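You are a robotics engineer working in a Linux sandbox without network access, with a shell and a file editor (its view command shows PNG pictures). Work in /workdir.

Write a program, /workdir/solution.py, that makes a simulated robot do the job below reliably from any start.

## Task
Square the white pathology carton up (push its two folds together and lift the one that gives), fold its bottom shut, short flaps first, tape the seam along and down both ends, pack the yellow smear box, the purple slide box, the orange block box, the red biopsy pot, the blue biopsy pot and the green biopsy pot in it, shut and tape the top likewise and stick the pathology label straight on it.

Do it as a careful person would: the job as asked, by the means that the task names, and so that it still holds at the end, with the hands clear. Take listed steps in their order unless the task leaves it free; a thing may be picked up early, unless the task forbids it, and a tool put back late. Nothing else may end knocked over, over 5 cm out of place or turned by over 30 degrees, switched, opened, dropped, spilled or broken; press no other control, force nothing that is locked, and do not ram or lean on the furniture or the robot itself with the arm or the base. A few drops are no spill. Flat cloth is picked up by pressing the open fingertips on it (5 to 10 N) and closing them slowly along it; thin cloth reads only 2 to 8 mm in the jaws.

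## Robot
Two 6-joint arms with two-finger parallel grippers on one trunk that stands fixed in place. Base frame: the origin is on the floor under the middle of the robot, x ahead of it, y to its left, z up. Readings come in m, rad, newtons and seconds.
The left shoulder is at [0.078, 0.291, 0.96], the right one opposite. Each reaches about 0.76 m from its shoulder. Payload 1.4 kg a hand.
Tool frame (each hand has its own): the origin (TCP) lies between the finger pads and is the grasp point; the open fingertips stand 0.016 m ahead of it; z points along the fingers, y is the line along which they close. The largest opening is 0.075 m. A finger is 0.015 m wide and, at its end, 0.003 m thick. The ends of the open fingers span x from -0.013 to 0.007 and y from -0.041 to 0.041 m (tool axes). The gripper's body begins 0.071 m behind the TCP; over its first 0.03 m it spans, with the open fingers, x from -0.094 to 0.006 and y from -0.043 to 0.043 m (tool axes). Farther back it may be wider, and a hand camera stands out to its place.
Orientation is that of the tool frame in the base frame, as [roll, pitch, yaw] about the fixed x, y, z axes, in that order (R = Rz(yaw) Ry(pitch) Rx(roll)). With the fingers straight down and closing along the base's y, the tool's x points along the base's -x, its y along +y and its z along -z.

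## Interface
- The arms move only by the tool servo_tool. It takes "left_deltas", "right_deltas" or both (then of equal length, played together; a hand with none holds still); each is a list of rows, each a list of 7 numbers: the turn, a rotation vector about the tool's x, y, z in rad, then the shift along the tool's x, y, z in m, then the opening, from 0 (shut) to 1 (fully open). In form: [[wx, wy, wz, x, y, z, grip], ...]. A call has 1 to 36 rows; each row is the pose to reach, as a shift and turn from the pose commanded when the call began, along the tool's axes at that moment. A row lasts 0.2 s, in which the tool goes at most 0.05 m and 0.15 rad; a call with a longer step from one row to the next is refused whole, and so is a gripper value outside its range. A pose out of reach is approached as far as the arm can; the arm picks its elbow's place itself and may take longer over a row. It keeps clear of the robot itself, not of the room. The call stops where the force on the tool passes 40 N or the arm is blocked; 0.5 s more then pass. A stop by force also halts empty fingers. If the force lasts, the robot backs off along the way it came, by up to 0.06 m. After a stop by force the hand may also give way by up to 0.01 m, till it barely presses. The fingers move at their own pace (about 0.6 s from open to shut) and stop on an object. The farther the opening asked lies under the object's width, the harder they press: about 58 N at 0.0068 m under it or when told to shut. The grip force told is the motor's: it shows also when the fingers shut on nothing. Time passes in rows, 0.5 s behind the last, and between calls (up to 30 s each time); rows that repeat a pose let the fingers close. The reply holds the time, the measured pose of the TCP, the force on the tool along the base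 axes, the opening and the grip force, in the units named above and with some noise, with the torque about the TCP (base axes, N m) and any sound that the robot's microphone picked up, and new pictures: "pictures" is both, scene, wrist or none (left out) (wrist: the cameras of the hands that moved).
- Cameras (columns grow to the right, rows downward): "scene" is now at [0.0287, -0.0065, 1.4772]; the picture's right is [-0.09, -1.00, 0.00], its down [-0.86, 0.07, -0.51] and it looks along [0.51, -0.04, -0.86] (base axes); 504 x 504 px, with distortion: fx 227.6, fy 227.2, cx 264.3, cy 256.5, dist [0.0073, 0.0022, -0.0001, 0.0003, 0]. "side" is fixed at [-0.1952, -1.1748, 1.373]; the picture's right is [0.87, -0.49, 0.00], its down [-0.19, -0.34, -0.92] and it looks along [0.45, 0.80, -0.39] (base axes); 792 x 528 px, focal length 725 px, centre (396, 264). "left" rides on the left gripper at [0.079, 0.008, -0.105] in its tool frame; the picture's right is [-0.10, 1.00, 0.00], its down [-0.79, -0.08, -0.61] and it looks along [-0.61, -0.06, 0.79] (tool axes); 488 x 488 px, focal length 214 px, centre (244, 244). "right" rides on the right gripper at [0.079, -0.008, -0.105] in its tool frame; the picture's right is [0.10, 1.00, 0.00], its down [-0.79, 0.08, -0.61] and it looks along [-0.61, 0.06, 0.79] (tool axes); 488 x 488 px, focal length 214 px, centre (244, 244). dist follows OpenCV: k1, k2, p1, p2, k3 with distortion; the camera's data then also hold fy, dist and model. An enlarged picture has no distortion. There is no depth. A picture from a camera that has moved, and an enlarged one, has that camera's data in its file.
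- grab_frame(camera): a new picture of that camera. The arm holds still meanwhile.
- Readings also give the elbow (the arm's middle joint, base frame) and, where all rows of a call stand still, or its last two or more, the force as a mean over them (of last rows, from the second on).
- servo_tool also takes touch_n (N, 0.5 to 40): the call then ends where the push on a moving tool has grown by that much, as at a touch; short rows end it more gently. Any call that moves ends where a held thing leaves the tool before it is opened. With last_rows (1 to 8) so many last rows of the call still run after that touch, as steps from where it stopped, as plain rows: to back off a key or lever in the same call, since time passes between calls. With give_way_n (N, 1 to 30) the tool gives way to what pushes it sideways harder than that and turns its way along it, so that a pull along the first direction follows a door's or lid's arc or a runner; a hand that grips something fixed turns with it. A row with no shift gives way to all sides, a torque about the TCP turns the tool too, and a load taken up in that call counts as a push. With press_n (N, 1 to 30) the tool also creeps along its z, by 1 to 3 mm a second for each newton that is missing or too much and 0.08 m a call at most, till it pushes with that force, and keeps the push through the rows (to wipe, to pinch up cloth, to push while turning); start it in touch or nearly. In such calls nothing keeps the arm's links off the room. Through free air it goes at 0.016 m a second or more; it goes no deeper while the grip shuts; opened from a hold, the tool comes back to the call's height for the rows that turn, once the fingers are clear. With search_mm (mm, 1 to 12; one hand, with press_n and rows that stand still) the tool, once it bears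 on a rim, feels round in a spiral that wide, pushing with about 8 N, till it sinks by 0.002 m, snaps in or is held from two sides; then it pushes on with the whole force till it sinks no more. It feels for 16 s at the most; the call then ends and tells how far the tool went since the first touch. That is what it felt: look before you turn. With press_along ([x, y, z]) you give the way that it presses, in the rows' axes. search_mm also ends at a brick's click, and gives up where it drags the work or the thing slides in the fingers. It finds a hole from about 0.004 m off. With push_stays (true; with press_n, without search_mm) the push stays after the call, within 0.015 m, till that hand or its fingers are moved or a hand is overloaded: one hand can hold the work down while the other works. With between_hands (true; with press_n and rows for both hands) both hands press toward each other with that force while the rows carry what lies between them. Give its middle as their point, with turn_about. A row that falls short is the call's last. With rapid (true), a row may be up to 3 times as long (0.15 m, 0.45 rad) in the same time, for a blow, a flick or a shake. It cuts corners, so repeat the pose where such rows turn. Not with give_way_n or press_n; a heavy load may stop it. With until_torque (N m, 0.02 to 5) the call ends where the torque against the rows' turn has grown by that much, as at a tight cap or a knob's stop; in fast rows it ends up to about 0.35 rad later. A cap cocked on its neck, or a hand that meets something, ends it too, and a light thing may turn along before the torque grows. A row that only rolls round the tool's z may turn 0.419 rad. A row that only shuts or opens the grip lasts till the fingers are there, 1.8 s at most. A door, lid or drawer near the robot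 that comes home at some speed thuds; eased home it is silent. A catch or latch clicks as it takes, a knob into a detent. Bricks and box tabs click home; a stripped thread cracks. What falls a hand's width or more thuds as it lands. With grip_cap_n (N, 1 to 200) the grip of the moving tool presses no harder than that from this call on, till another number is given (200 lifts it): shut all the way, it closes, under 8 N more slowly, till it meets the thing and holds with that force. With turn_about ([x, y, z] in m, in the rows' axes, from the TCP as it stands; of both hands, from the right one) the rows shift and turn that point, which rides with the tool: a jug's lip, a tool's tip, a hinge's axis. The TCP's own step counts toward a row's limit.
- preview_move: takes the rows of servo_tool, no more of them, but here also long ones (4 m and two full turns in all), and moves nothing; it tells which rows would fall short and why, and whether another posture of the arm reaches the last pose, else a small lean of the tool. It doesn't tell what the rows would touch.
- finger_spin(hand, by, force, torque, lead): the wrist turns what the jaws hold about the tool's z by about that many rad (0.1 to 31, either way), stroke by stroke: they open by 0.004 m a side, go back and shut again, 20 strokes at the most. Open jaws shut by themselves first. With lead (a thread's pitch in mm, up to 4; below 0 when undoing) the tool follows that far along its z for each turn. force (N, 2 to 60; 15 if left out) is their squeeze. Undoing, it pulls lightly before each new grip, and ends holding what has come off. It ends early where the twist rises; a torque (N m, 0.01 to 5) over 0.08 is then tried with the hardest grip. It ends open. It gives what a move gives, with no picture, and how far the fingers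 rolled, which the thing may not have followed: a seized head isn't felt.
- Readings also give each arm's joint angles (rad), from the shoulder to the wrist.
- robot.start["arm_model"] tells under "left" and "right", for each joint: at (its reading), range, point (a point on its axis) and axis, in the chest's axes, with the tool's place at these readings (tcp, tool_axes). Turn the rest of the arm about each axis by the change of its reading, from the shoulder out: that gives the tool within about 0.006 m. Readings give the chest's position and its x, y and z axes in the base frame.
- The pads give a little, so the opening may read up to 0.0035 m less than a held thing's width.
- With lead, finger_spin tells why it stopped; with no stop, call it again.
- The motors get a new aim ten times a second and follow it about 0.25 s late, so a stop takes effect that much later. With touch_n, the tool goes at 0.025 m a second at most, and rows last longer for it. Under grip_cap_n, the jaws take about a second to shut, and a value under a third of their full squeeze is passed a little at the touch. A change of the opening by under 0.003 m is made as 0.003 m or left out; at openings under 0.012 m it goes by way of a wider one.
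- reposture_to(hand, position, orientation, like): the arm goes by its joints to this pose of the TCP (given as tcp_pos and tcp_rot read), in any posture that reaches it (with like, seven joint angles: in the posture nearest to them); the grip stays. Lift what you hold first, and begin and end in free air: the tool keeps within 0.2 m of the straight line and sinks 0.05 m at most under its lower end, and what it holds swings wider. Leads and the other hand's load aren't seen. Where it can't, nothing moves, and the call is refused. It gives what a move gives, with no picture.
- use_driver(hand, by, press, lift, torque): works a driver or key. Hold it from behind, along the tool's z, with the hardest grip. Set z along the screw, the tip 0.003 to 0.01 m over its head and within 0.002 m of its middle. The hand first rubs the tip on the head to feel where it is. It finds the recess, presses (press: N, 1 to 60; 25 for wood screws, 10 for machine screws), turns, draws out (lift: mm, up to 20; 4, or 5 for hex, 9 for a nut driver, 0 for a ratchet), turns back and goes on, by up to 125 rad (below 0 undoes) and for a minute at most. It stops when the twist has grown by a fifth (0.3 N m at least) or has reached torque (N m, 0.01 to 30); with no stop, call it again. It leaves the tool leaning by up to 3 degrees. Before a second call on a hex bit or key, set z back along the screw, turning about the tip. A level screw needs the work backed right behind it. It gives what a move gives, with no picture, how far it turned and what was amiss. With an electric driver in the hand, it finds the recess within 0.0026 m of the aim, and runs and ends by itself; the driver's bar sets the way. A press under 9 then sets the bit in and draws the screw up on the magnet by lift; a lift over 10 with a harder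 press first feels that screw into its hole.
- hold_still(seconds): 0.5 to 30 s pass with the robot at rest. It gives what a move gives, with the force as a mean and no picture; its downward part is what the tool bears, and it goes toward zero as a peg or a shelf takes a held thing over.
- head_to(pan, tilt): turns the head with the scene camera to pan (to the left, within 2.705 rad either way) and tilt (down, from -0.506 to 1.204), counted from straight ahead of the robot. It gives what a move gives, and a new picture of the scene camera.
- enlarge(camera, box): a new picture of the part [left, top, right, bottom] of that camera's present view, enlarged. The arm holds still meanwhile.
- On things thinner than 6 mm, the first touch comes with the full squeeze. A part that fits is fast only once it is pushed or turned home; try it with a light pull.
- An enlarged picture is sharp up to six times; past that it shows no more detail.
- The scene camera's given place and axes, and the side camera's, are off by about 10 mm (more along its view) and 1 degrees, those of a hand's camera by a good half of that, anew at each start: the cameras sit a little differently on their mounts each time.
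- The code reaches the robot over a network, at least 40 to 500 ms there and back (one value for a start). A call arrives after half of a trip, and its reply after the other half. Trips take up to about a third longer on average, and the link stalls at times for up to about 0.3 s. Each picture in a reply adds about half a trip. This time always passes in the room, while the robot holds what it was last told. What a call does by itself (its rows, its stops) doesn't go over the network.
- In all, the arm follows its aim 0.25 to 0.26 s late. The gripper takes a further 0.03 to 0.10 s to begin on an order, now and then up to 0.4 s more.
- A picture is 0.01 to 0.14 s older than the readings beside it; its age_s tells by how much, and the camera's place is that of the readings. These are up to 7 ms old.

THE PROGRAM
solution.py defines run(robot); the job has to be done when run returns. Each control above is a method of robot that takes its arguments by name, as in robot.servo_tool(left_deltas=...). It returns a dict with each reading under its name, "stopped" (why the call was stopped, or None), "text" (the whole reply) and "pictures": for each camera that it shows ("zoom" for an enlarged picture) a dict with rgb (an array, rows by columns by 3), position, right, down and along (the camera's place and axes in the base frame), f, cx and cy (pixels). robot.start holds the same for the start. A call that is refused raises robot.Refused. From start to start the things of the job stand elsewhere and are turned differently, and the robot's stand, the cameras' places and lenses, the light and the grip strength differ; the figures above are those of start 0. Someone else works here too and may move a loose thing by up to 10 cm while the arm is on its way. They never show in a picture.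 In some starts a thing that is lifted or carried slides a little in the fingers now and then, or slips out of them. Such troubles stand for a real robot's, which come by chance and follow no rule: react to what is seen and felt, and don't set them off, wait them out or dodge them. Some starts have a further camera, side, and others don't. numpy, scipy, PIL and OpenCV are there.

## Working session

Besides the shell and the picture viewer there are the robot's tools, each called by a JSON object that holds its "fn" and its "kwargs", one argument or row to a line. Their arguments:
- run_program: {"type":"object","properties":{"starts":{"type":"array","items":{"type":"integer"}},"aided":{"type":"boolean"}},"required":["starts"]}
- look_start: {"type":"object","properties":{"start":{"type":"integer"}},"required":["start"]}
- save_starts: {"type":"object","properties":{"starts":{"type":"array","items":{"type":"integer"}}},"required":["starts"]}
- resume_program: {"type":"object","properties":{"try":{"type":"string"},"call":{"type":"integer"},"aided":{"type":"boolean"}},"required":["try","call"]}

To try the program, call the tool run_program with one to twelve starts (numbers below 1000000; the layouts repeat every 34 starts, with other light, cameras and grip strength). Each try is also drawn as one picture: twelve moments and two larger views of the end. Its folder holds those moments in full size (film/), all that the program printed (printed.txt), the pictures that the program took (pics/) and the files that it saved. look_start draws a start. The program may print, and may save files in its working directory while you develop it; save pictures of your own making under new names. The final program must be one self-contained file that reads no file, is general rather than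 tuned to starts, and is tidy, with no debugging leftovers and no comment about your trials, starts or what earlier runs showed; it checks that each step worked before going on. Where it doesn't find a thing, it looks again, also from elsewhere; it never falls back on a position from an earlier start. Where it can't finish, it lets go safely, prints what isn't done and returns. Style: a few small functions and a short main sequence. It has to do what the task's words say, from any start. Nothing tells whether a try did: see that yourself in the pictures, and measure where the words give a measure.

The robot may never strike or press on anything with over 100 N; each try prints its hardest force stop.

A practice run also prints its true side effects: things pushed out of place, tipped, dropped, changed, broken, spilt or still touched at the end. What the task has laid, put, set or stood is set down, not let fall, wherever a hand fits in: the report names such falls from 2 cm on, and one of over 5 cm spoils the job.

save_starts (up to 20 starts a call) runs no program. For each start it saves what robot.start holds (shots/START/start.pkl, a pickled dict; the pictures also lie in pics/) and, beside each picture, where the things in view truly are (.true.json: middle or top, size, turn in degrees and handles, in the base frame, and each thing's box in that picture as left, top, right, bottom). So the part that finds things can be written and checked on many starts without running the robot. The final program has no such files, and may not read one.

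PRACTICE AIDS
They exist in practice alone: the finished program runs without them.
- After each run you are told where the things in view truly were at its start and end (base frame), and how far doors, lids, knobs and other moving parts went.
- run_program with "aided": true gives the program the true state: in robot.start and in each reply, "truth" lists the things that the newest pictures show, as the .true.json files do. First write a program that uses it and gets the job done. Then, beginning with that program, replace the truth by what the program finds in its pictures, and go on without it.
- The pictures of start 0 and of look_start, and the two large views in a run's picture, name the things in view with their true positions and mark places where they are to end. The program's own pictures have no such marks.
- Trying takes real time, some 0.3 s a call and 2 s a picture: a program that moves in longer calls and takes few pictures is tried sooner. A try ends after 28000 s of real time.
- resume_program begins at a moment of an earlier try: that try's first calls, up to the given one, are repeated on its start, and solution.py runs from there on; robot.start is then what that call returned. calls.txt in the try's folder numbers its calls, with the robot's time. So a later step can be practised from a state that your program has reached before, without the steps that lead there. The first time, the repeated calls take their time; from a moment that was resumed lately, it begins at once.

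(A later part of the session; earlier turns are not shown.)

```bash
cd /workdir; cat src/b_eyes.py src/b_scene.py | head -400
```

```text
# ---------------------------------------------------------------- pictures

BASE = np.zeros(3), np.eye(3)


def outline(*polygons):
    """The sides of polygons, as segments."""
    return np.concatenate([np.stack([p, np.roll(p, -1, 0)], 1) for p in map(np.asarray, polygons)])


def rectangle(centre, a, b):
    return np.asarray(centre) + np.array([[-1, -1], [1, -1], [1, 1], [-1, 1]]) @ np.array([a, b])


def circle(centre, radius, axes=np.eye(3), count=24):
    angles = np.arange(count) * 360 / count
    return centre + radius * np.column_stack([cosd(angles), sind(angles)]) @ axes.T[:2]


class View:
    """A picture and its camera. mount is the camera's own shift and turn; blind holds the spheres that cover the arms."""

    def __init__(self, picture, mount, blind=beads(), carrier=BASE):
        p, R = carrier
        self.given = R.T @ (picture['position'] - p), R.T @ np.column_stack([picture[k] for k in ('right', 'down', 'along')])
        self.focal = np.array([picture['f'], picture.get('fy', picture['f'])])
        self.centre = np.array([picture['cx'], picture['cy']]) - 0.5
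        self.rgb, self.blind = picture['rgb'].astype(np.float32), blind
        self.tone = cv2.GaussianBlur(np.log(self.rgb + 15), (0, 0), 0.8)
        self.place(mount, carrier)

    def place(self, mount, carrier=BASE):
        (eye, axes), (p, R) = self.given, carrier
        self.eye, self.axes = p + R @ (eye + axes @ mount[:3]), R @ axes @ turn(mount[3:])

    def project(self, points):
        local = (points - self.eye) @ self.axes
        return self.centre + self.focal * local[..., :2] / local[..., 2:]

    def on_level(self, pixels, z):
        rays = np.concatenate([(pixels - self.centre) / self.focal, np.ones(np.shape(pixels)[:-1] + (1,))], -1) @ self.axes.T
        return self.eye + rays * (z - self.eye[2]) / rays[..., 2:]

    def pixel_size(self, point):
        return (point - self.eye) @ self.axes[:, 2] / self.focal[0]

    def sample(self, image, pixels, border=cv2.BORDER_REPLICATE):
        flat = pixels.reshape(len(pixels), -1, 2).astype(np.float32)
        return cv2.remap(image, flat, None, cv2.INTER_LINEAR, borderMode=border).reshape(pixels.shape[:-1] + image.shape[2:])

    def shows(self, points, panels=np.zeros((0, 4, 3))):
        """Which points lie in the picture, and behind neither an arm nor one of these parallelograms."""
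        pixels, rays = self.project(points), points - self.eye
        seen = ((pixels > 3) & (pixels < np.array(self.rgb.shape[1::-1]) - 4)).all(-1) & (rays @ self.axes[:, 2] > 0.03)
        far, spheres = np.linalg.norm(rays, axis=1)[:, None], self.blind[:, :3] - self.eye
        along = rays @ spheres.T / far
        seen &= ~(((spheres ** 2).sum(1) - along ** 2 < self.blind[:, 3] ** 2) & (along > 0.04) & (along < far + self.blind[:, 3])).any(1)
        for corner, a, _, b in panels:
            basis = np.linalg.inv(np.column_stack([a - corner, b - corner, unit(np.cross(a - corner, b - corner))]))
            start, step = basis @ (self.eye - corner), rays @ basis.T
            t = -start[2] / step[:, 2]
            hit = start[:2] + t[:, None] * step[:, :2]
            seen &= ~((t > 0) & (t < 1 - 0.004 / far[:, 0]) & ((hit > -0.01) & (hit < 1.01)).all(1))
        return seen

    def marks(self, segments, panels):
        """Visible places on the segments: their segment, how far along it they lie, and the normal in the picture."""
        ends = self.project(segments)
        runs = ends[:, 1] - ends[:, 0]
        lengths = np.linalg.norm(runs, axis=1) + 1e-9
        counts = np.ceil(lengths.clip(0, 900) / 9).astype(int)
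        index = np.repeat(np.arange(len(segments)), counts)
        share = np.concatenate([(np.arange(n) + 0.5) / n for n in counts])[:, None]
        seen = self.shows(between(segments, index, share), panels)
        return index[seen], share[seen], (runs / lengths[:, None])[index[seen]] @ np.array([[0, 1], [-1, 0]])

    def edges(self, pixels, normals, reach):
        """For each place, how many pixels along its normal the best edge lies, and how strong that is."""
        steps = np.arange(-reach - 2, reach + 3)
        across = pixels[:, None] + steps[:, None] * normals[:, None]
        profile = np.mean([self.sample(self.tone, across + k * normals[:, None, ::-1] * [1, -1]) for k in (-2, 0, 2)], 0)
        slope = np.linalg.norm(profile[:, 2:] - profile[:, :-2], axis=-1)
        before, here, after = slope[:, :-2], slope[:, 1:-1], slope[:, 2:]
        best = ((here >= before) * (here >= after) * np.sqrt(here) * np.exp(-(steps[2:-2] / reach) ** 2)).argmax(1)
        before, here, after = (a[np.arange(len(best)), best] for a in (before, here, after))
        peak = (here >= before) & (here >= after)
        return best - reach + peak * 0.5 * (after - before) / (np.abs(2 * here - before - after) + 1e-6), here * peak

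    def support(self, segments, panels, part):
        """How many places on a part of a wire model lie on clear edges, less half of those that do not."""
        index, share, normals = self.marks(segments[part], panels)
        if not len(index):
            return 0
        strength = self.edges(self.project(between(segments[part], index, share)), normals, 2)[1]
        return (np.clip(strength / 0.15, 0, 1.2) - 0.2).sum()

    def search(self, shape, guess, span, swing):
        """The place (x, y, angle, ...) within span and swing of the guess where most of a wire model lies on edges."""
        step = max(0.004, span / 24)
        blur = step / self.pixel_size(np.r_[guess[:2], 0.8])
        dx, dy = (cv2.Sobel(self.tone, -1, *order) / 4 for order in ((1, 0), (0, 1)))
        maps = [np.clip(np.linalg.norm(dx * cosd(a) + dy * sind(a), axis=-1) / 0.08 - 0.4, 0, 1) *
                (np.linalg.norm(dx * cosd(a) + dy * sind(a), axis=-1) > 1.8 * np.linalg.norm(dx * sind(a) - dy * cosd(a), axis=-1))
                for a in range(0, 180, 15)]
        maps = np.array([cv2.GaussianBlur(cv2.dilate(cv2.medianBlur(m.astype(np.float32), 3), np.ones((1 + int(blur),) * 2)), (0, 0), blur / 2) for m in maps])
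        maps[:, [0, -1]] = maps[:, :, [0, -1]] = 0
        line = np.arange(-span, span + step / 2, step)
        shifts = np.stack(np.meshgrid(line, line, [0]), -1).reshape(-1, 1, 3)
        found = []
        for angle in guess[2] + np.arange(-swing, swing + 1, 3):
            values = np.r_[guess[:2], angle, guess[3:]]
            segments, panels = shape(values)
            index, share, normals = self.marks(segments, panels)
            pixels = np.clip(self.project(between(segments, index, share) + shifts).round().astype(int), 0, np.array(maps.shape[:0:-1]) - 1)
            scores = maps[np.round(bearing(normals.T) / 15).astype(int) % 12, pixels[..., 1], pixels[..., 0]].sum(1) / (len(index) + 20)
            values[:2] += shifts[scores.argmax(), 0, :2]
            found.append((scores.max(), values))
        return max(found, key=lambda pair: pair[0])[1]


def between(segments, index, share):
    return segments[index, 0] * (1 - share) + segments[index, 1] * share


def fit(shape, guess, spread, views, reaches=(10, 6, 4, 3)):
    """Draw a wire model onto the edges in the views. Gives its values, and for each segment its places seen and those found."""
    values, spread = np.array(guess, float), np.array(spread, float)
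    for reach in reaches:
        segments, panels = shape(values)
        marks = [(view, *view.marks(segments, panels)) for view in views]
        marks = [mark for mark in marks if len(mark[1])]
        if not marks:
            return values, np.zeros(len(segments)), np.zeros(len(segments))
        wanted, strength = np.hstack([view.edges(view.project(between(segments, i, s)), n, reach) for view, i, s, n in marks])

        def across(x):
            segments = shape(x)[0]
            return np.concatenate([(view.project(between(segments, i, s)) * n).sum(1) for view, i, s, n in marks])

        slopes = np.column_stack([across(values + 0.01 * d) - across(values - 0.01 * d) for d in np.diag(spread)]) / 0.02
        trust, step = np.clip(strength / 0.06 - 0.5, 0, 1), np.zeros(len(values))
        for scale in np.geomspace(reach, reach / 4, 6):
            weighted = slopes.T * trust / (1 + ((wanted - slopes @ step) / scale) ** 2) ** 2 / 4
            step = np.linalg.solve(weighted @ slopes + np.eye(len(step)), weighted @ wanted + (guess - values) / spread)
        values = values + step * spread
    index = np.concatenate([mark[1] for mark in marks])
    found = (trust > 0.2) & (np.abs(wanted - slopes @ step) < 2)
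    return values, np.bincount(index, minlength=len(segments)), np.bincount(index, found, len(segments))


# ---------------------------------------------------------------- the things

NO_PANELS = np.zeros((0, 4, 3))
FAR, LEFT, NEAR, RIGHT = range(4)
GUN = {'roll': (0.128, 0.026, 0.052, 0.052, 0.03), 'nose': (0.2, -0.024, 0.048, 0.024, 0.03), 'handle': (0.005, 0, 0.07, 0.011, 0.015)}
UPTURNED, UPRIGHT, LYING = TABLE + 0.177, TABLE + 0.1025, TABLE + 0.153
ITEMS = {'yellow smear box': (50, (0.08, 0.04, 0.022)), 'purple slide box': (270, (0.082, 0.034, 0.03)),
         'orange block box': (23, (0.062, 0.046, 0.034)), 'red biopsy pot': (0, (0.042, 0.042, 0.042)),
         'blue biopsy pot': (218, (0.042, 0.042, 0.042)), 'green biopsy pot': (138, (0.042, 0.042, 0.042))}


class Pose:
    """A place with level axes U and V, turned by angle."""

    def __init__(self, centre, angle, height):
        self.top, self.angle = np.r_[centre[:2], height], angle
        self.axes = yawed(angle)
        self.U, self.V, _ = self.axes.T

    @property
    def values(self):
        return np.r_[self.top[:2], self.angle]

    def at(self, u, v, z):
        return self.top + self.axes @ (u, v, z)

    def moved(self, u, v, z=0, angle=0):
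        return Pose(self.at(u, v, 0), self.angle + angle, self.top[2] + z)

    def raised(self, height):
        return Pose(self.top, self.angle, height)

    def off(self, other):
        return np.linalg.norm(self.top - other.top) + 0.002 * abs(wrap(self.angle - other.angle))

    def block(self, u, v, low, high):
        return self.at(0, 0, (low + high) / 2), self.axes, np.array([u, v, (high - low) / 2])

    def spread(self, points):
        return self.top + np.asarray(points) @ self.axes.T


def grid(*lines):
    return np.stack(np.meshgrid(*lines), -1).reshape(-1, len(lines))


def patch(u, v, z=0):
    return grid(np.linspace(-u, u, 9), np.linspace(-v, v, 9), [z])


STANDING = patch(0.0765, 0.1115)


def poses_spread(places, points):
    """The points as they lie for each of many places (x, y, angle)."""
    return places[:, None] * [1, 1, 0] + points @ turn(np.radians(-places[:, 2:]) * Z)


def placed(values, height, segments, panels=NO_PANELS):
    pose = Pose(values, values[2], height)
    return pose.spread(segments), pose.spread(panels)


def cuboid(top, height):
    return np.array([top] + [[a, b, b - height * Z, a - height * Z] for a, b in outline(top)])


def flat_wire(values):
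    """The upper flaps of the flat carton: U runs from its bottom flaps to its top flaps, V along its walls."""
    flaps = [[(0.054 * s, v, 0.0125), (0.1265 * s, v, 0.0125), (0.1265 * s, w, z), (0.054 * s, w, z)]
             for s in (-1, 1) for v, w, z in ((0.038, 0.183, 0.0075), (0.032, -0.183, 0.0125))]
    return placed(values, TABLE, np.vstack([outline(flap)[:3] for flap in flaps]))


def finger_wire():
    """The open fingers' outline as their own camera sees it, in the tool's axes."""
    inner = [(-0.04, 0.0388, -0.0245), (-0.0108, 0.0388, 0.016), (0.005, 0.0388, 0.016)]
    outer = [(0.005, 0.0409, 0.016), (0.006, 0.045, -0.0115), (0.006, 0.0525, -0.03)]
    finger = np.vstack([outline(inner)[:2], outline(outer)[:2]])
    return np.vstack([finger, finger * [1, -1, 1]]), NO_PANELS


def carton_wire(values, height):
    """The squared carton, from its rim's middle (its upper wall's when it lies, open end to the robot), skew and four flap angles."""
    skew, flaps = values[3], values[4:]
    rim = rectangle((0, 0, 0), 0.0765 * np.array([cosd(skew), sind(skew), 0]), (0, 0.1115, 0))[[1, 2, 3, 0]]
    drop = (0.177 if height == LYING else height - TABLE) * Z
    panels = []
    for a, b, angle in zip(rim, np.roll(rim, -1, 0), flaps):
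        run = unit(b - a)
        out = 0.076 * (cosd(angle) * Z + sind(angle) * np.cross(Z, run))
        panels += [[a + 0.003 * run, a + 0.003 * run + out, b - 0.003 * run + out, b - 0.003 * run], [a, a - drop, b - drop, b]]
    panels = np.array(panels)
    if height == LYING:
        panels = (panels - rim[:2].mean(0) + 0.0505 * Z) @ turn([0, np.pi / 2, 0]) + 0.0765 * (cosd(skew) - 1) * Z
    return placed(values, height, outline(*panels), panels)


def item_wire(values, size):
    top = rectangle((0, 0, 0), (size[0] / 2, 0, 0), (0, size[1] / 2, 0))
    if size[0] == size[1]:
        rings = [circle(-z * Z, r, count=16) for z, r in ((0, 0.021), (0.011, 0.021), (0.042, 0.0195))]
        inside = [rectangle(-0.021 * Z, 0.0205 * yawed(a)[0], 0.021 * Z) for a in (0, 45, 90, 135)]
        return placed(values * [1, 1, 0], TABLE + 0.004 + size[2], outline(*rings), inside)
    return placed(values, TABLE + 0.004 + size[2], outline(*cuboid(top, size[2])), cuboid(top, size[2]))


def gun_wire(values):
    """The tape gun, from the middle of its handle: U points to the roller, and the roll is on the side of V."""
    rings = [circle(np.array([0.128, 0.026, 0.028]), r) for r in (0.054, 0.037)] + [circle(np.array([0.235, -0.034, 0.028]), 0.012, count=8)]
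    return placed(values, TABLE + 0.029, outline(rectangle((0.007, 0, 0.013), (0.0645, 0, 0), (0, 0.0105, 0)), *rings))


def held_gun_wire():
    """The tape gun from any side, in its own axes: the roll, its hub, the handle and the tape that runs to the roller."""
    roll, handle = circle(np.array([0.128, 0.026, 0]), 0.055, count=20), rectangle((0.007, 0, 0), (0.0645, 0, 0), (0, 0.0105, 0))
    sides = np.array([[a - z * Z, b - z * Z, b + z * Z, a + z * Z] for ring, z in ((roll, 0.024), (handle, 0.014)) for a, b in outline(ring)])
    tape = rectangle((0.18, -0.037, 0), (0.05, -0.009, 0), 0.024 * Z)
    hub = circle(np.array([0.128, 0.026, 0.025]), 0.037)
    return np.vstack([outline(roll - 0.024 * Z, roll + 0.024 * Z, hub, *sides[-4:]), outline(tape)[::2]]), sides


def label_wire(values):
    """The label, whose free end points against U, and its feeder."""
    label, feeder = rectangle((0, 0, 0), (0.057, 0, 0), (0, 0.038, 0)), cuboid(rectangle((0.029, 0, -0.0015), (0.054, 0, 0), (0, 0.0585, 0)), 0.072)
    sides = outline(*feeder[1:]).reshape(4, 4, 2, 3)[:, 1:3].reshape(-1, 2, 3)
    return placed(values, TABLE + 0.075, np.vstack([outline(label), outline(feeder[0])[:3], sides]), np.vstack([[label], feeder]))


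def hued(rgb, hue, within=14, least=0.42):
    h, s, v = np.moveaxis(cv2.cvtColor(rgb.reshape(1, -1, 3) / 255, cv2.COLOR_RGB2HSV).reshape(rgb.shape), -1, 0)
    return (np.abs(wrap(h - hue)) < within) & (s > least) & (v > 0.18)


def pale(rgb):
    """Pixels of the carton's colour."""
    return (rgb.min(-1) > 0.84 * rgb.max(-1)) & (rgb[..., 0] > 0.94 * rgb[..., 1]) & (rgb.max(-1) > 95)


class Scene:
    """What the head camera shows, and where the things were last seen."""
    CELL = 0.004
    GRID = np.stack(np.meshgrid(np.arange(0.1, 1.0, CELL), np.arange(-0.85, 0.85, CELL), [0], indexing='ij'), -1)[:, :, 0]

    def __init__(self, bot):
        self.bot = bot
        self.mounts, self.gains = ({camera: np.full(size, value) for camera in ('scene', *HANDS)} for size, value in ((6, 0.0), (3, 1.0)))
        self.box = self.gun = self.label = self.rest = self.hold = None
        self.items = {}

    def view(self, picture, camera='scene', carrier=BASE):
        blind = np.vstack([np.column_stack(arm.body(arm.q)) + [0, 0, 0, 0.004 if h == camera else 0.01] for h, arm in self.bot.arm.items()])
        return View(dict(picture, rgb=picture['rgb'] * self.gains[camera]), self.mounts[camera], blind, carrier)

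    def hand_view(self, h):
        arm = self.bot.arm[h]
        view = self.view(self.bot.call('grab_frame', camera=h)['pictures'][h], h, arm.reading)
        view.place(self.mounts[h], (arm.pos, arm.rot))
        return view

    def look(self, point, size, pan=None):
        """An enlarged picture of so many metres round a point."""
        way = np.asarray(point) - [0, 0, 1.48]
        tilt = min(1.2, np.arctan2(-way[2], np.hypot(*way[:2]) - 0.03))
        whole = self.view(self.bot.call('head_to', pan=float(np.radians(bearing(way)) if pan is None else pan), tilt=float(tilt))['pictures']['scene'])
        half = min(size / 2 / whole.pixel_size(point), len(whole.rgb) / 2 - 1)
        middle = np.clip(whole.project(np.array(point)), half, len(whole.rgb) - half)
        box = np.r_[middle - half, middle + half].astype(int).tolist()
        return self.view(self.bot.call('enlarge', camera='scene', box=box)['pictures']['zoom'])

    def plan(self, view, z):
        """The picture as seen from above, for things of this height."""
        return view.sample(view.rgb, view.project(self.GRID + z * Z), cv2.BORDER_CONSTANT)

    def cells(self, points):
        return np.round((points[..., :2] - self.GRID[0, 0, :2]) / self.CELL).astype(np.int32)

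    def depth(self, mask):
        """How deep each cell lies in the mask."""
        inner, outer = (cv2.distanceTransform(m.astype(np.uint8), cv2.DIST_L2, 5) for m in (mask > 0, mask == 0))
        return self.CELL * (inner - outer)

    def room(self, points, firm, avoid):
        """How far the points keep from what stands on the table and from the blocks to avoid; the firm ones also from its edge."""
        i, j = np.moveaxis(np.clip(self.cells(points), 0, np.array(self.free.shape) - 1), -1, 0)
        gaps = [self.free[i, j], self.inside[i, j] + np.where(firm, 0.035, 1), *(distance(points, block) for block in avoid)]
        return np.min(gaps, axis=(0, -1))

    def lack(self, places, points):
        """For places (x, y, angle) of a thing that covers these points of the table, how much room is wanting."""
        gun = [self.bot.things[name] for name in GUN if name in self.bot.things]
        firm = (np.abs(points[:, 1]) < 0.5 * points[:, 1].max()) | (np.abs(points[:, 0]) < 0.04)
        return (0.035 - self.room(poses_spread(places, points + (TABLE + 0.025) * Z), firm, gun)).clip(0)

    def spot(self, wanted, points=STANDING, swing=0, weight=8):
        """The pose next to the wanted one that has room for a thing."""
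        line = np.arange(-0.15, 0.151, 0.01)
        offsets = grid(line, line, np.arange(-swing, swing + 1, 5))
        cost = 12 * ((offsets * [1.3, 1, 0.0025]) ** 2).sum(1) + weight * self.lack(wanted.values + offsets, points)
        values = wanted.values + offsets[cost.argmin()]
        return Pose(values, values[2], wanted.top[2])

    def calibrate(self):
        """Find how the head camera sits on its mount from the outline of the robot's own platform, and its colour cast."""
        views = [self.look([0.1, y, 0.85], 0.9, pan) for y, pan in ((0.25, 1.3), (-0.25, -1.3), (0, 0))]

        def platform(mount):
            for view in views:
                view.place(mount)
            return outline(rectangle((0.0426, 0, 0.854), (0.1216, 0, 0), (0, 0.4354, 0))), NO_PANELS

        self.mounts['scene'], seen, found = fit(platform, np.zeros(6), [0.02] * 3 + [0.03] * 3, views, (24, 16, 10, 6, 3, 3))
        if found.sum() < 0.5 * seen.sum():
            raise Trouble('the head camera cannot be calibrated')
        middle = self.plan(views[-1], TABLE)[70:150, 100:320]
        self.gains['scene'] = np.array([137, 168, 157]) / np.median(middle[hued(middle, 145, 45, 0.09)], 0)

    def lookouts(self, h, flat):
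        """Tool poses of all kinds from which a hand's camera sees the flat carton."""
        arm, chance, postures = self.bot.arm[h], np.random.default_rng(0), []
        for yaw, pitch, tilt, far in chance.uniform((-100, -5, -35, 0.24), (100, 55, 35, 0.34), (300, 4)):
            R = lean(*yawed(yaw).T[:2], pitch, tilt)
            q = arm.chain.solve(flat.top - R @ (far * np.array([-0.4, 0, 0.92]) + [0.079, 0, -0.105]), R)
            if q is not None and arm.chain.slack(q) > 0.1 and self.bot.clearance(h, q, 1) > 0.04:
                postures.append(q)
        chosen = postures[:1]
        while len(chosen) < 8:
            chosen.append(max(postures, key=lambda q: np.linalg.norm(chosen - q, axis=1).min()))
        return [arm.chain.pose(q) for q in sorted(chosen, key=lambda q: q[5])]

    def calibrate_hand(self, h):
        """Find the offsets of an arm's joints from its camera's pictures of the flat carton and of its own fingers."""
        arm = self.bot.arm[h]
        for _ in range(3):
            flat, shots = self.box, []
            for p, R in self.lookouts(h, flat):
                self.bot.travel(h, p, R, 1)
                shots.append((self.hand_view(h), arm.q))
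            self.bot.park()
            bare, values = copy.copy(shots[0][0]), np.zeros(9)
            bare.blind = beads()

            def fingers(shift):
                bare.place(np.r_[shift, values[6:]])
                return finger_wire()

            def carton(values):
                for view, q in shots:
```

```bash
cd /workdir; cat src/b_eyes.py src/b_scene.py | tail -n +401
```

```text
                    view.place(np.r_[shift, values[6:]], arm.told.pose(q + values[:6]))
                return flat_wire(flat.values)

            for _ in range(2):
                shift = fit(fingers, np.zeros(3), [0.005] * 3, [bare], (16, 10, 6, 4, 3))[0]
                values, seen, found = fit(carton, np.zeros(9), [0.03] * 6 + [0.008] * 3, [view for view, _ in shots], (24, 16, 10, 6, 4, 3))
            dev('hand', h, shots, shift, values, found.sum() / seen.sum())
            if self.find_flat().off(flat) < 0.006 and found.sum() > 0.42 * seen.sum():
                arm.correct(values[:6])
                self.mounts[h] = np.r_[shift, values[6:]]
                white = np.median(bare.rgb[bare.rgb.sum(-1) > np.percentile(bare.rgb.sum(-1), 97)], 0)
                self.gains[h] = white.mean() / white
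                return
        raise Trouble(f'the {h} arm cannot be calibrated')

    def patches(self, mask, size):
        """The middles of the patches on the table that fill a square of this size best."""
        fill = cv2.blur((mask & self.table).astype(np.float32), (round(size / self.CELL) | 1,) * 2)
        fill = cv2.GaussianBlur(fill, (0, 0), 1.5)
        for _ in range(3):
            middle = self.GRID.reshape(-1, 3)[fill.argmax()]
            if fill.max() > 0.15:
                yield middle[:2]
            fill[np.linalg.norm(self.GRID - middle, axis=-1) < size + 0.03] = 0

    def close_up(self, h, wire, pose):
        """A thing's pose as this arm has it, from the hand's own camera; None if it is not there."""
        view = self.hand_view(h)

        def raised(values):
            return [part + values[3] * Z for part in wire(values[:3])]

        fits = [fit(raised, view.search(raised, np.r_[pose.values, up], 0.016, 3), [0.008, 0.008, 3, 0.008], [view], (9, 6, 4, 3)) for up in (-0.008, 0, 0.008)]
        values, seen, found = max(fits, key=lambda result: 2 * result[2].sum() - result[1].sum())
        dev('fit', 'close', view, raised, values, seen, found)
        if found.sum() > 0.72 * (seen.sum() + 4) and abs(values[3]) < 0.022:
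            return Pose(values, values[2], pose.top[2] + values[3])

    def locate(self, name, wire, size, last, hints, proves, spread=()):
        """Fit a wire model where the thing was last; else at the hints from a wide picture, then again with the hands aside."""
        def guesses():
            if last is not None:
                yield last
            for pan in (0, -0.5, 0.5):
                view = self.look([0.45, 0, TABLE], 1.6, pan)
                for hint in hints(view):
                    yield view.search(wire, *hint)
                self.bot.park()

        for guess in guesses():
            view = self.look(wire(guess)[0].mean((0, 1)), size)
            values, seen, found = fit(wire, view.search(wire, guess, 0.028, 9), [0.01, 0.01, 4, *spread], [view], (7, 4, 3))
            dev("fit", name, view, wire, values, seen, found)
            values = proves(view, values, found.sum() / (seen.sum() + 4))
            if values is not None:
                return values
        raise Unseen(f'the {name} is not seen')

    def find_flat(self):
        def hints(view):
            plan = self.plan(view, TABLE)
            return [(np.r_[p, 0], 0.06, 90) for p in self.patches(pale(plan) & (plan.max(-1) > 140) & self.near, 0.25)]

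        def proves(view, values, share):
            ways = [values, values + [0, 0, 180]]
            slots = [view.sample(view.tone, view.project(flat_wire(way)[0][::3].reshape(2, 4, 3).mean(1))).sum() for way in ways]
            return ways[np.argmin(slots)] if share > 0.65 else None

        values = self.locate('flat carton', flat_wire, 0.55, self.box and self.box.values, hints, proves)
        return self.expect_box(Pose(values, wrap(values[2]), TABLE))

    def find_box(self, *doubtful):
        """The squared carton, with its skew and the angles of its flaps; the doubtful flaps are looked for at every angle."""
        height = self.box.top[2]
        guess = np.r_[self.box.values, self.skew, self.flaps]

        def wire(values):
            return carton_wire(values, height)

        def proves(view, values, share):
            for k in 4 + np.array(doubtful if share > 0.6 else range(-1, 4), int):
                tried, part = (np.arange(-36, 37, 2), slice(None)) if k == 3 else (np.arange(-18, 110, 3), slice(8 * k - 32, 8 * k - 29))
                scores = [view.support(*wire(np.r_[values[:k], a, values[k + 1:]]), part) for a in tried]
                values[k] = tried[np.argmax((np.array(scores) + 3) * (1 + (k > 3) * np.exp(-((tried - guess[k]) / 12) ** 2)))]
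            values, seen, found = fit(wire, values, [0.005, 0.005, 2, 2, 3, 3, 3, 3], [view], (4, 3))
            dev("fit", "carton2", view, wire, values, seen, found)
            return values if found.sum() > 0.6 * (seen.sum() + 10) else None

        values = self.locate('carton', wire, 0.46, guess, lambda view: [(guess, 0.13, 45)], proves, (3, 6, 6, 6, 6))
        return self.expect_box(Pose(values, values[2], height), values[3], values[4:])

    def box_close_up(self, h):
        return self.close_up(h, lambda values: carton_wire(np.r_[values, self.skew, self.flaps], self.box.top[2]), self.box)

    def expect_box(self, box, skew=0, flaps=(0, 0, 0, 0)):
        self.box, self.skew, self.flaps = box, skew, np.array(flaps, float)
        standing = 0.08, 0.113, -0.18, 0.004 + 0.076 * cosd(min(flaps))
        self.bot.things['carton'] = box.block(*{TABLE: (0.127, 0.186, 0, 0.012), LYING: (0.127, 0.113, -0.16, 0.003)}.get(box.top[2], standing))
        return box

    def expect_flap(self, flap, angle):
        self.flaps[flap] = angle
        self.expect_box(self.box, self.skew, self.flaps)

    def find_gun(self):
        def hints(view):
            hubs = self.patches(hued(self.plan(view, TABLE + 0.057), 0), 0.06)
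            return [(np.r_[hub - (yawed(a) @ [0.128, 0.026, 0])[:2], a], 0.05, 24) for hub in list(hubs)[:1]
                    for a in [max(range(-180, 180, 6), key=lambda a: self.coloured(view, Pose(hub, a, TABLE + 0.04).moved(-0.12, -0.026), 0.06, 0.008, 0))]]

        def proves(view, values, share):
            return values if share > 0.6 and self.coloured(view, Pose(values, values[2], TABLE + 0.042), 0.05, 0.006, 0) > 0.4 else None

        values = self.locate('tape gun', gun_wire, 0.42, self.gun and self.gun.values, hints, proves)
        return self.expect_gun(Pose(values, values[2], TABLE + 0.029))

    def sight_gun(self, place, axes):
        """Where the middle of the held gun's handle is in the tool's axes, and how the gun's axes lie in them."""
        arm = self.bot.arm['right']

        def hold(values):
            lie = axes.T @ turn(values[3:])
            return axes.T @ values[:3] - place * lie[:, 0], lie

        def wire(values):
            middle, lie = hold(values)
            return [arm.pos + (middle + part @ lie.T) @ arm.rot.T for part in held_gun_wire()]

        view = self.look(wire(np.zeros(6))[0].mean((0, 1)), 0.4)
        fits = [fit(wire, (0, 0, 0, 0, droop, 0), [0.005, 0.002, 0.003, 0.015, 0.06, 0.02], [view], (14, 9, 6, 4, 3)) for droop in (0, 0.07, 0.14, 0.21)]
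        values, seen, found = max(fits, key=lambda result: result[2].sum())
        dev('fit', 'held', view, wire, values, seen, found)
        if found.sum() < 0.5 * (seen.sum() + 4):
            raise Trouble('the tape gun is not in the hand')
        return hold(values)

    def expect_gun(self, gun):
        self.gun = gun
        for name, (u, v, length, width, top) in GUN.items():
            self.bot.things[name] = gun.moved(u, v).block(length, width, -0.03, top)
        return gun

    def find_label(self):
        def hints(view):
            return [(np.r_[p, 0], 0.08, 180) for p in self.patches(self.plan(view, TABLE + 0.06).max(-1) < 80, 0.15)]

        values = self.locate('label', label_wire, 0.42, self.label and self.label.values, hints, lambda view, values, share: values if share > 0.65 else None)
        return self.expect_label(Pose(values, values[2], TABLE + 0.075))

    def sight_label(self, tip, along, slope):
        """By how much the label in the hand is shifted and turned from hanging straight from the tip at this slope."""
        axes = frame(cosd(slope) * along - sind(slope) * Z, np.cross(Z, along))
        side = np.array([(0.038, up, ahead) for ahead, up in ((-0.015, -0.0015), (0.023, 0.002), (0.061, 0.002), (0.099, 0))])
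        rim = outline(np.vstack([side, side[::-1] * [-1, 1, 1]]))

        def wire(values):
            return tip + values[:3] + rim @ (turn(values[3:]) @ axes).T, NO_PANELS

        view = self.look(tip + 0.04 * axes[:, 2], 0.3)
        fits = [fit(wire, np.r_[shift, 0, 0, 0], [0.006] * 3 + [0.05] * 3, [view], (14, 9, 6, 4, 3)) for shift in grid(*[[-0.007, 0, 0.007]] * 2, [0])]
        values, seen, found = max(fits, key=lambda result: result[2].sum())
        dev('fit', 'held', view, wire, values, seen, found)
        if found.sum() < 0.7 * (seen.sum() + 4):
            raise Trouble('the label is not in the hand')
        return values[:3], values[3:]

    def find_stuck_label(self):
        box = self.find_box()
        guess = box.moved(-0.034, 0, 0.0025, 90)

        def wire(values):
            return placed(values, guess.top[2], outline(rectangle((0, 0, 0), (0.057, 0, 0), (0, 0.038, 0))))

        values = self.locate('stuck label', wire, 0.25, guess.values, lambda view: [], lambda view, values, share: values if share > 0.6 else None)
        return Pose(values, values[2], guess.top[2])

    def expect_label(self, label):
        self.label, self.bot.things['feeder'] = label, label.moved(0.025, 0).block(0.06, 0.06, -0.075, 0)
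        return label

    def find_item(self, name):
        hue, size = ITEMS[name]
        top, last = TABLE + 0.004 + size[2], self.items.get(name)

        def hints(view):
            mask = hued(self.plan(view, top), hue, 11 + hue / 20, 0.35 if hue in (0, 138) else 0.2) & self.near
            mask &= distance(self.GRID + top * Z, self.gun.moved(0.09, 0.016).block(0.155, 0.063, -1, 1)) > 0.02
            return [(np.r_[p, 0], 0.024, 90 * (size[0] > size[1])) for p in self.patches(mask, size[1] + 0.01)]

        def proves(view, values, share):
            return values if share > 0.52 and self.coloured(view, Pose(values, values[2], top), 0.45 * size[0], 0.45 * size[1], hue) > 0.25 else None

        values = self.locate(name, lambda values: item_wire(values, size), 0.36, last and last.values, hints, proves)
        return self.expect_item(name, Pose(values, values[2] * (size[0] > size[1]), top))

    def expect_item(self, name, item):
        size = ITEMS[name][1]
        self.items[name], self.bot.things[name] = item, item.block(size[0] / 2, size[1] / 2, -size[2], 0)
        return item

    def coloured(self, view, pose, u, v, hue):
        """How much of what shows of a level rectangle has this hue."""
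        points = pose.spread(patch(u, v))
        seen = view.shows(points)
        return hued(view.sample(view.rgb, view.project(points)), hue, 11 + hue / 20, 0.35 if hue in (0, 138) else 0.12)[seen].sum() / (seen.sum() + 4)

    def survey(self):
        """Find the table, the things of the job, and what else stands on it."""
        view = self.look([0.45, 0, TABLE], 1.8, 0)
        plan = self.plan(view, TABLE)
        green = cv2.morphologyEx((hued(plan, 155, 28, 0.1) & ~hued(plan, 155, 28, 0.4)).astype(np.uint8), cv2.MORPH_OPEN, np.ones((3, 3)))
        parts = cv2.connectedComponents(green)[1]
        green = (parts == 1 + np.bincount(parts.ravel())[1:].argmax()).astype(np.uint8)
        self.table = cv2.fillConvexPoly(np.zeros_like(green), cv2.convexHull(cv2.findNonZero(green)), 1) > 0
        self.near = self.GRID[..., 0] < 0.72
        self.find_flat()
        self.home = self.find_gun()
        self.find_label()
        for name in ITEMS:
            self.find_item(name)
        for name in ('carton', *GUN):
            centre, axes, half = self.bot.things[name]
            corners = centre + (np.array(list(np.ndindex(2, 2, 2))) * 2 - 1) * (half + (0.006 if name == 'carton' else 0.016)) @ axes.T
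            cv2.fillConvexPoly(green, cv2.convexHull(self.cells(view.on_level(view.project(corners), TABLE))[:, ::-1].copy()), 1)
        self.free = self.depth(cv2.morphologyEx(green, cv2.MORPH_CLOSE, np.ones((3, 3))) | ~self.table)
        self.inside = self.depth(self.table)
```

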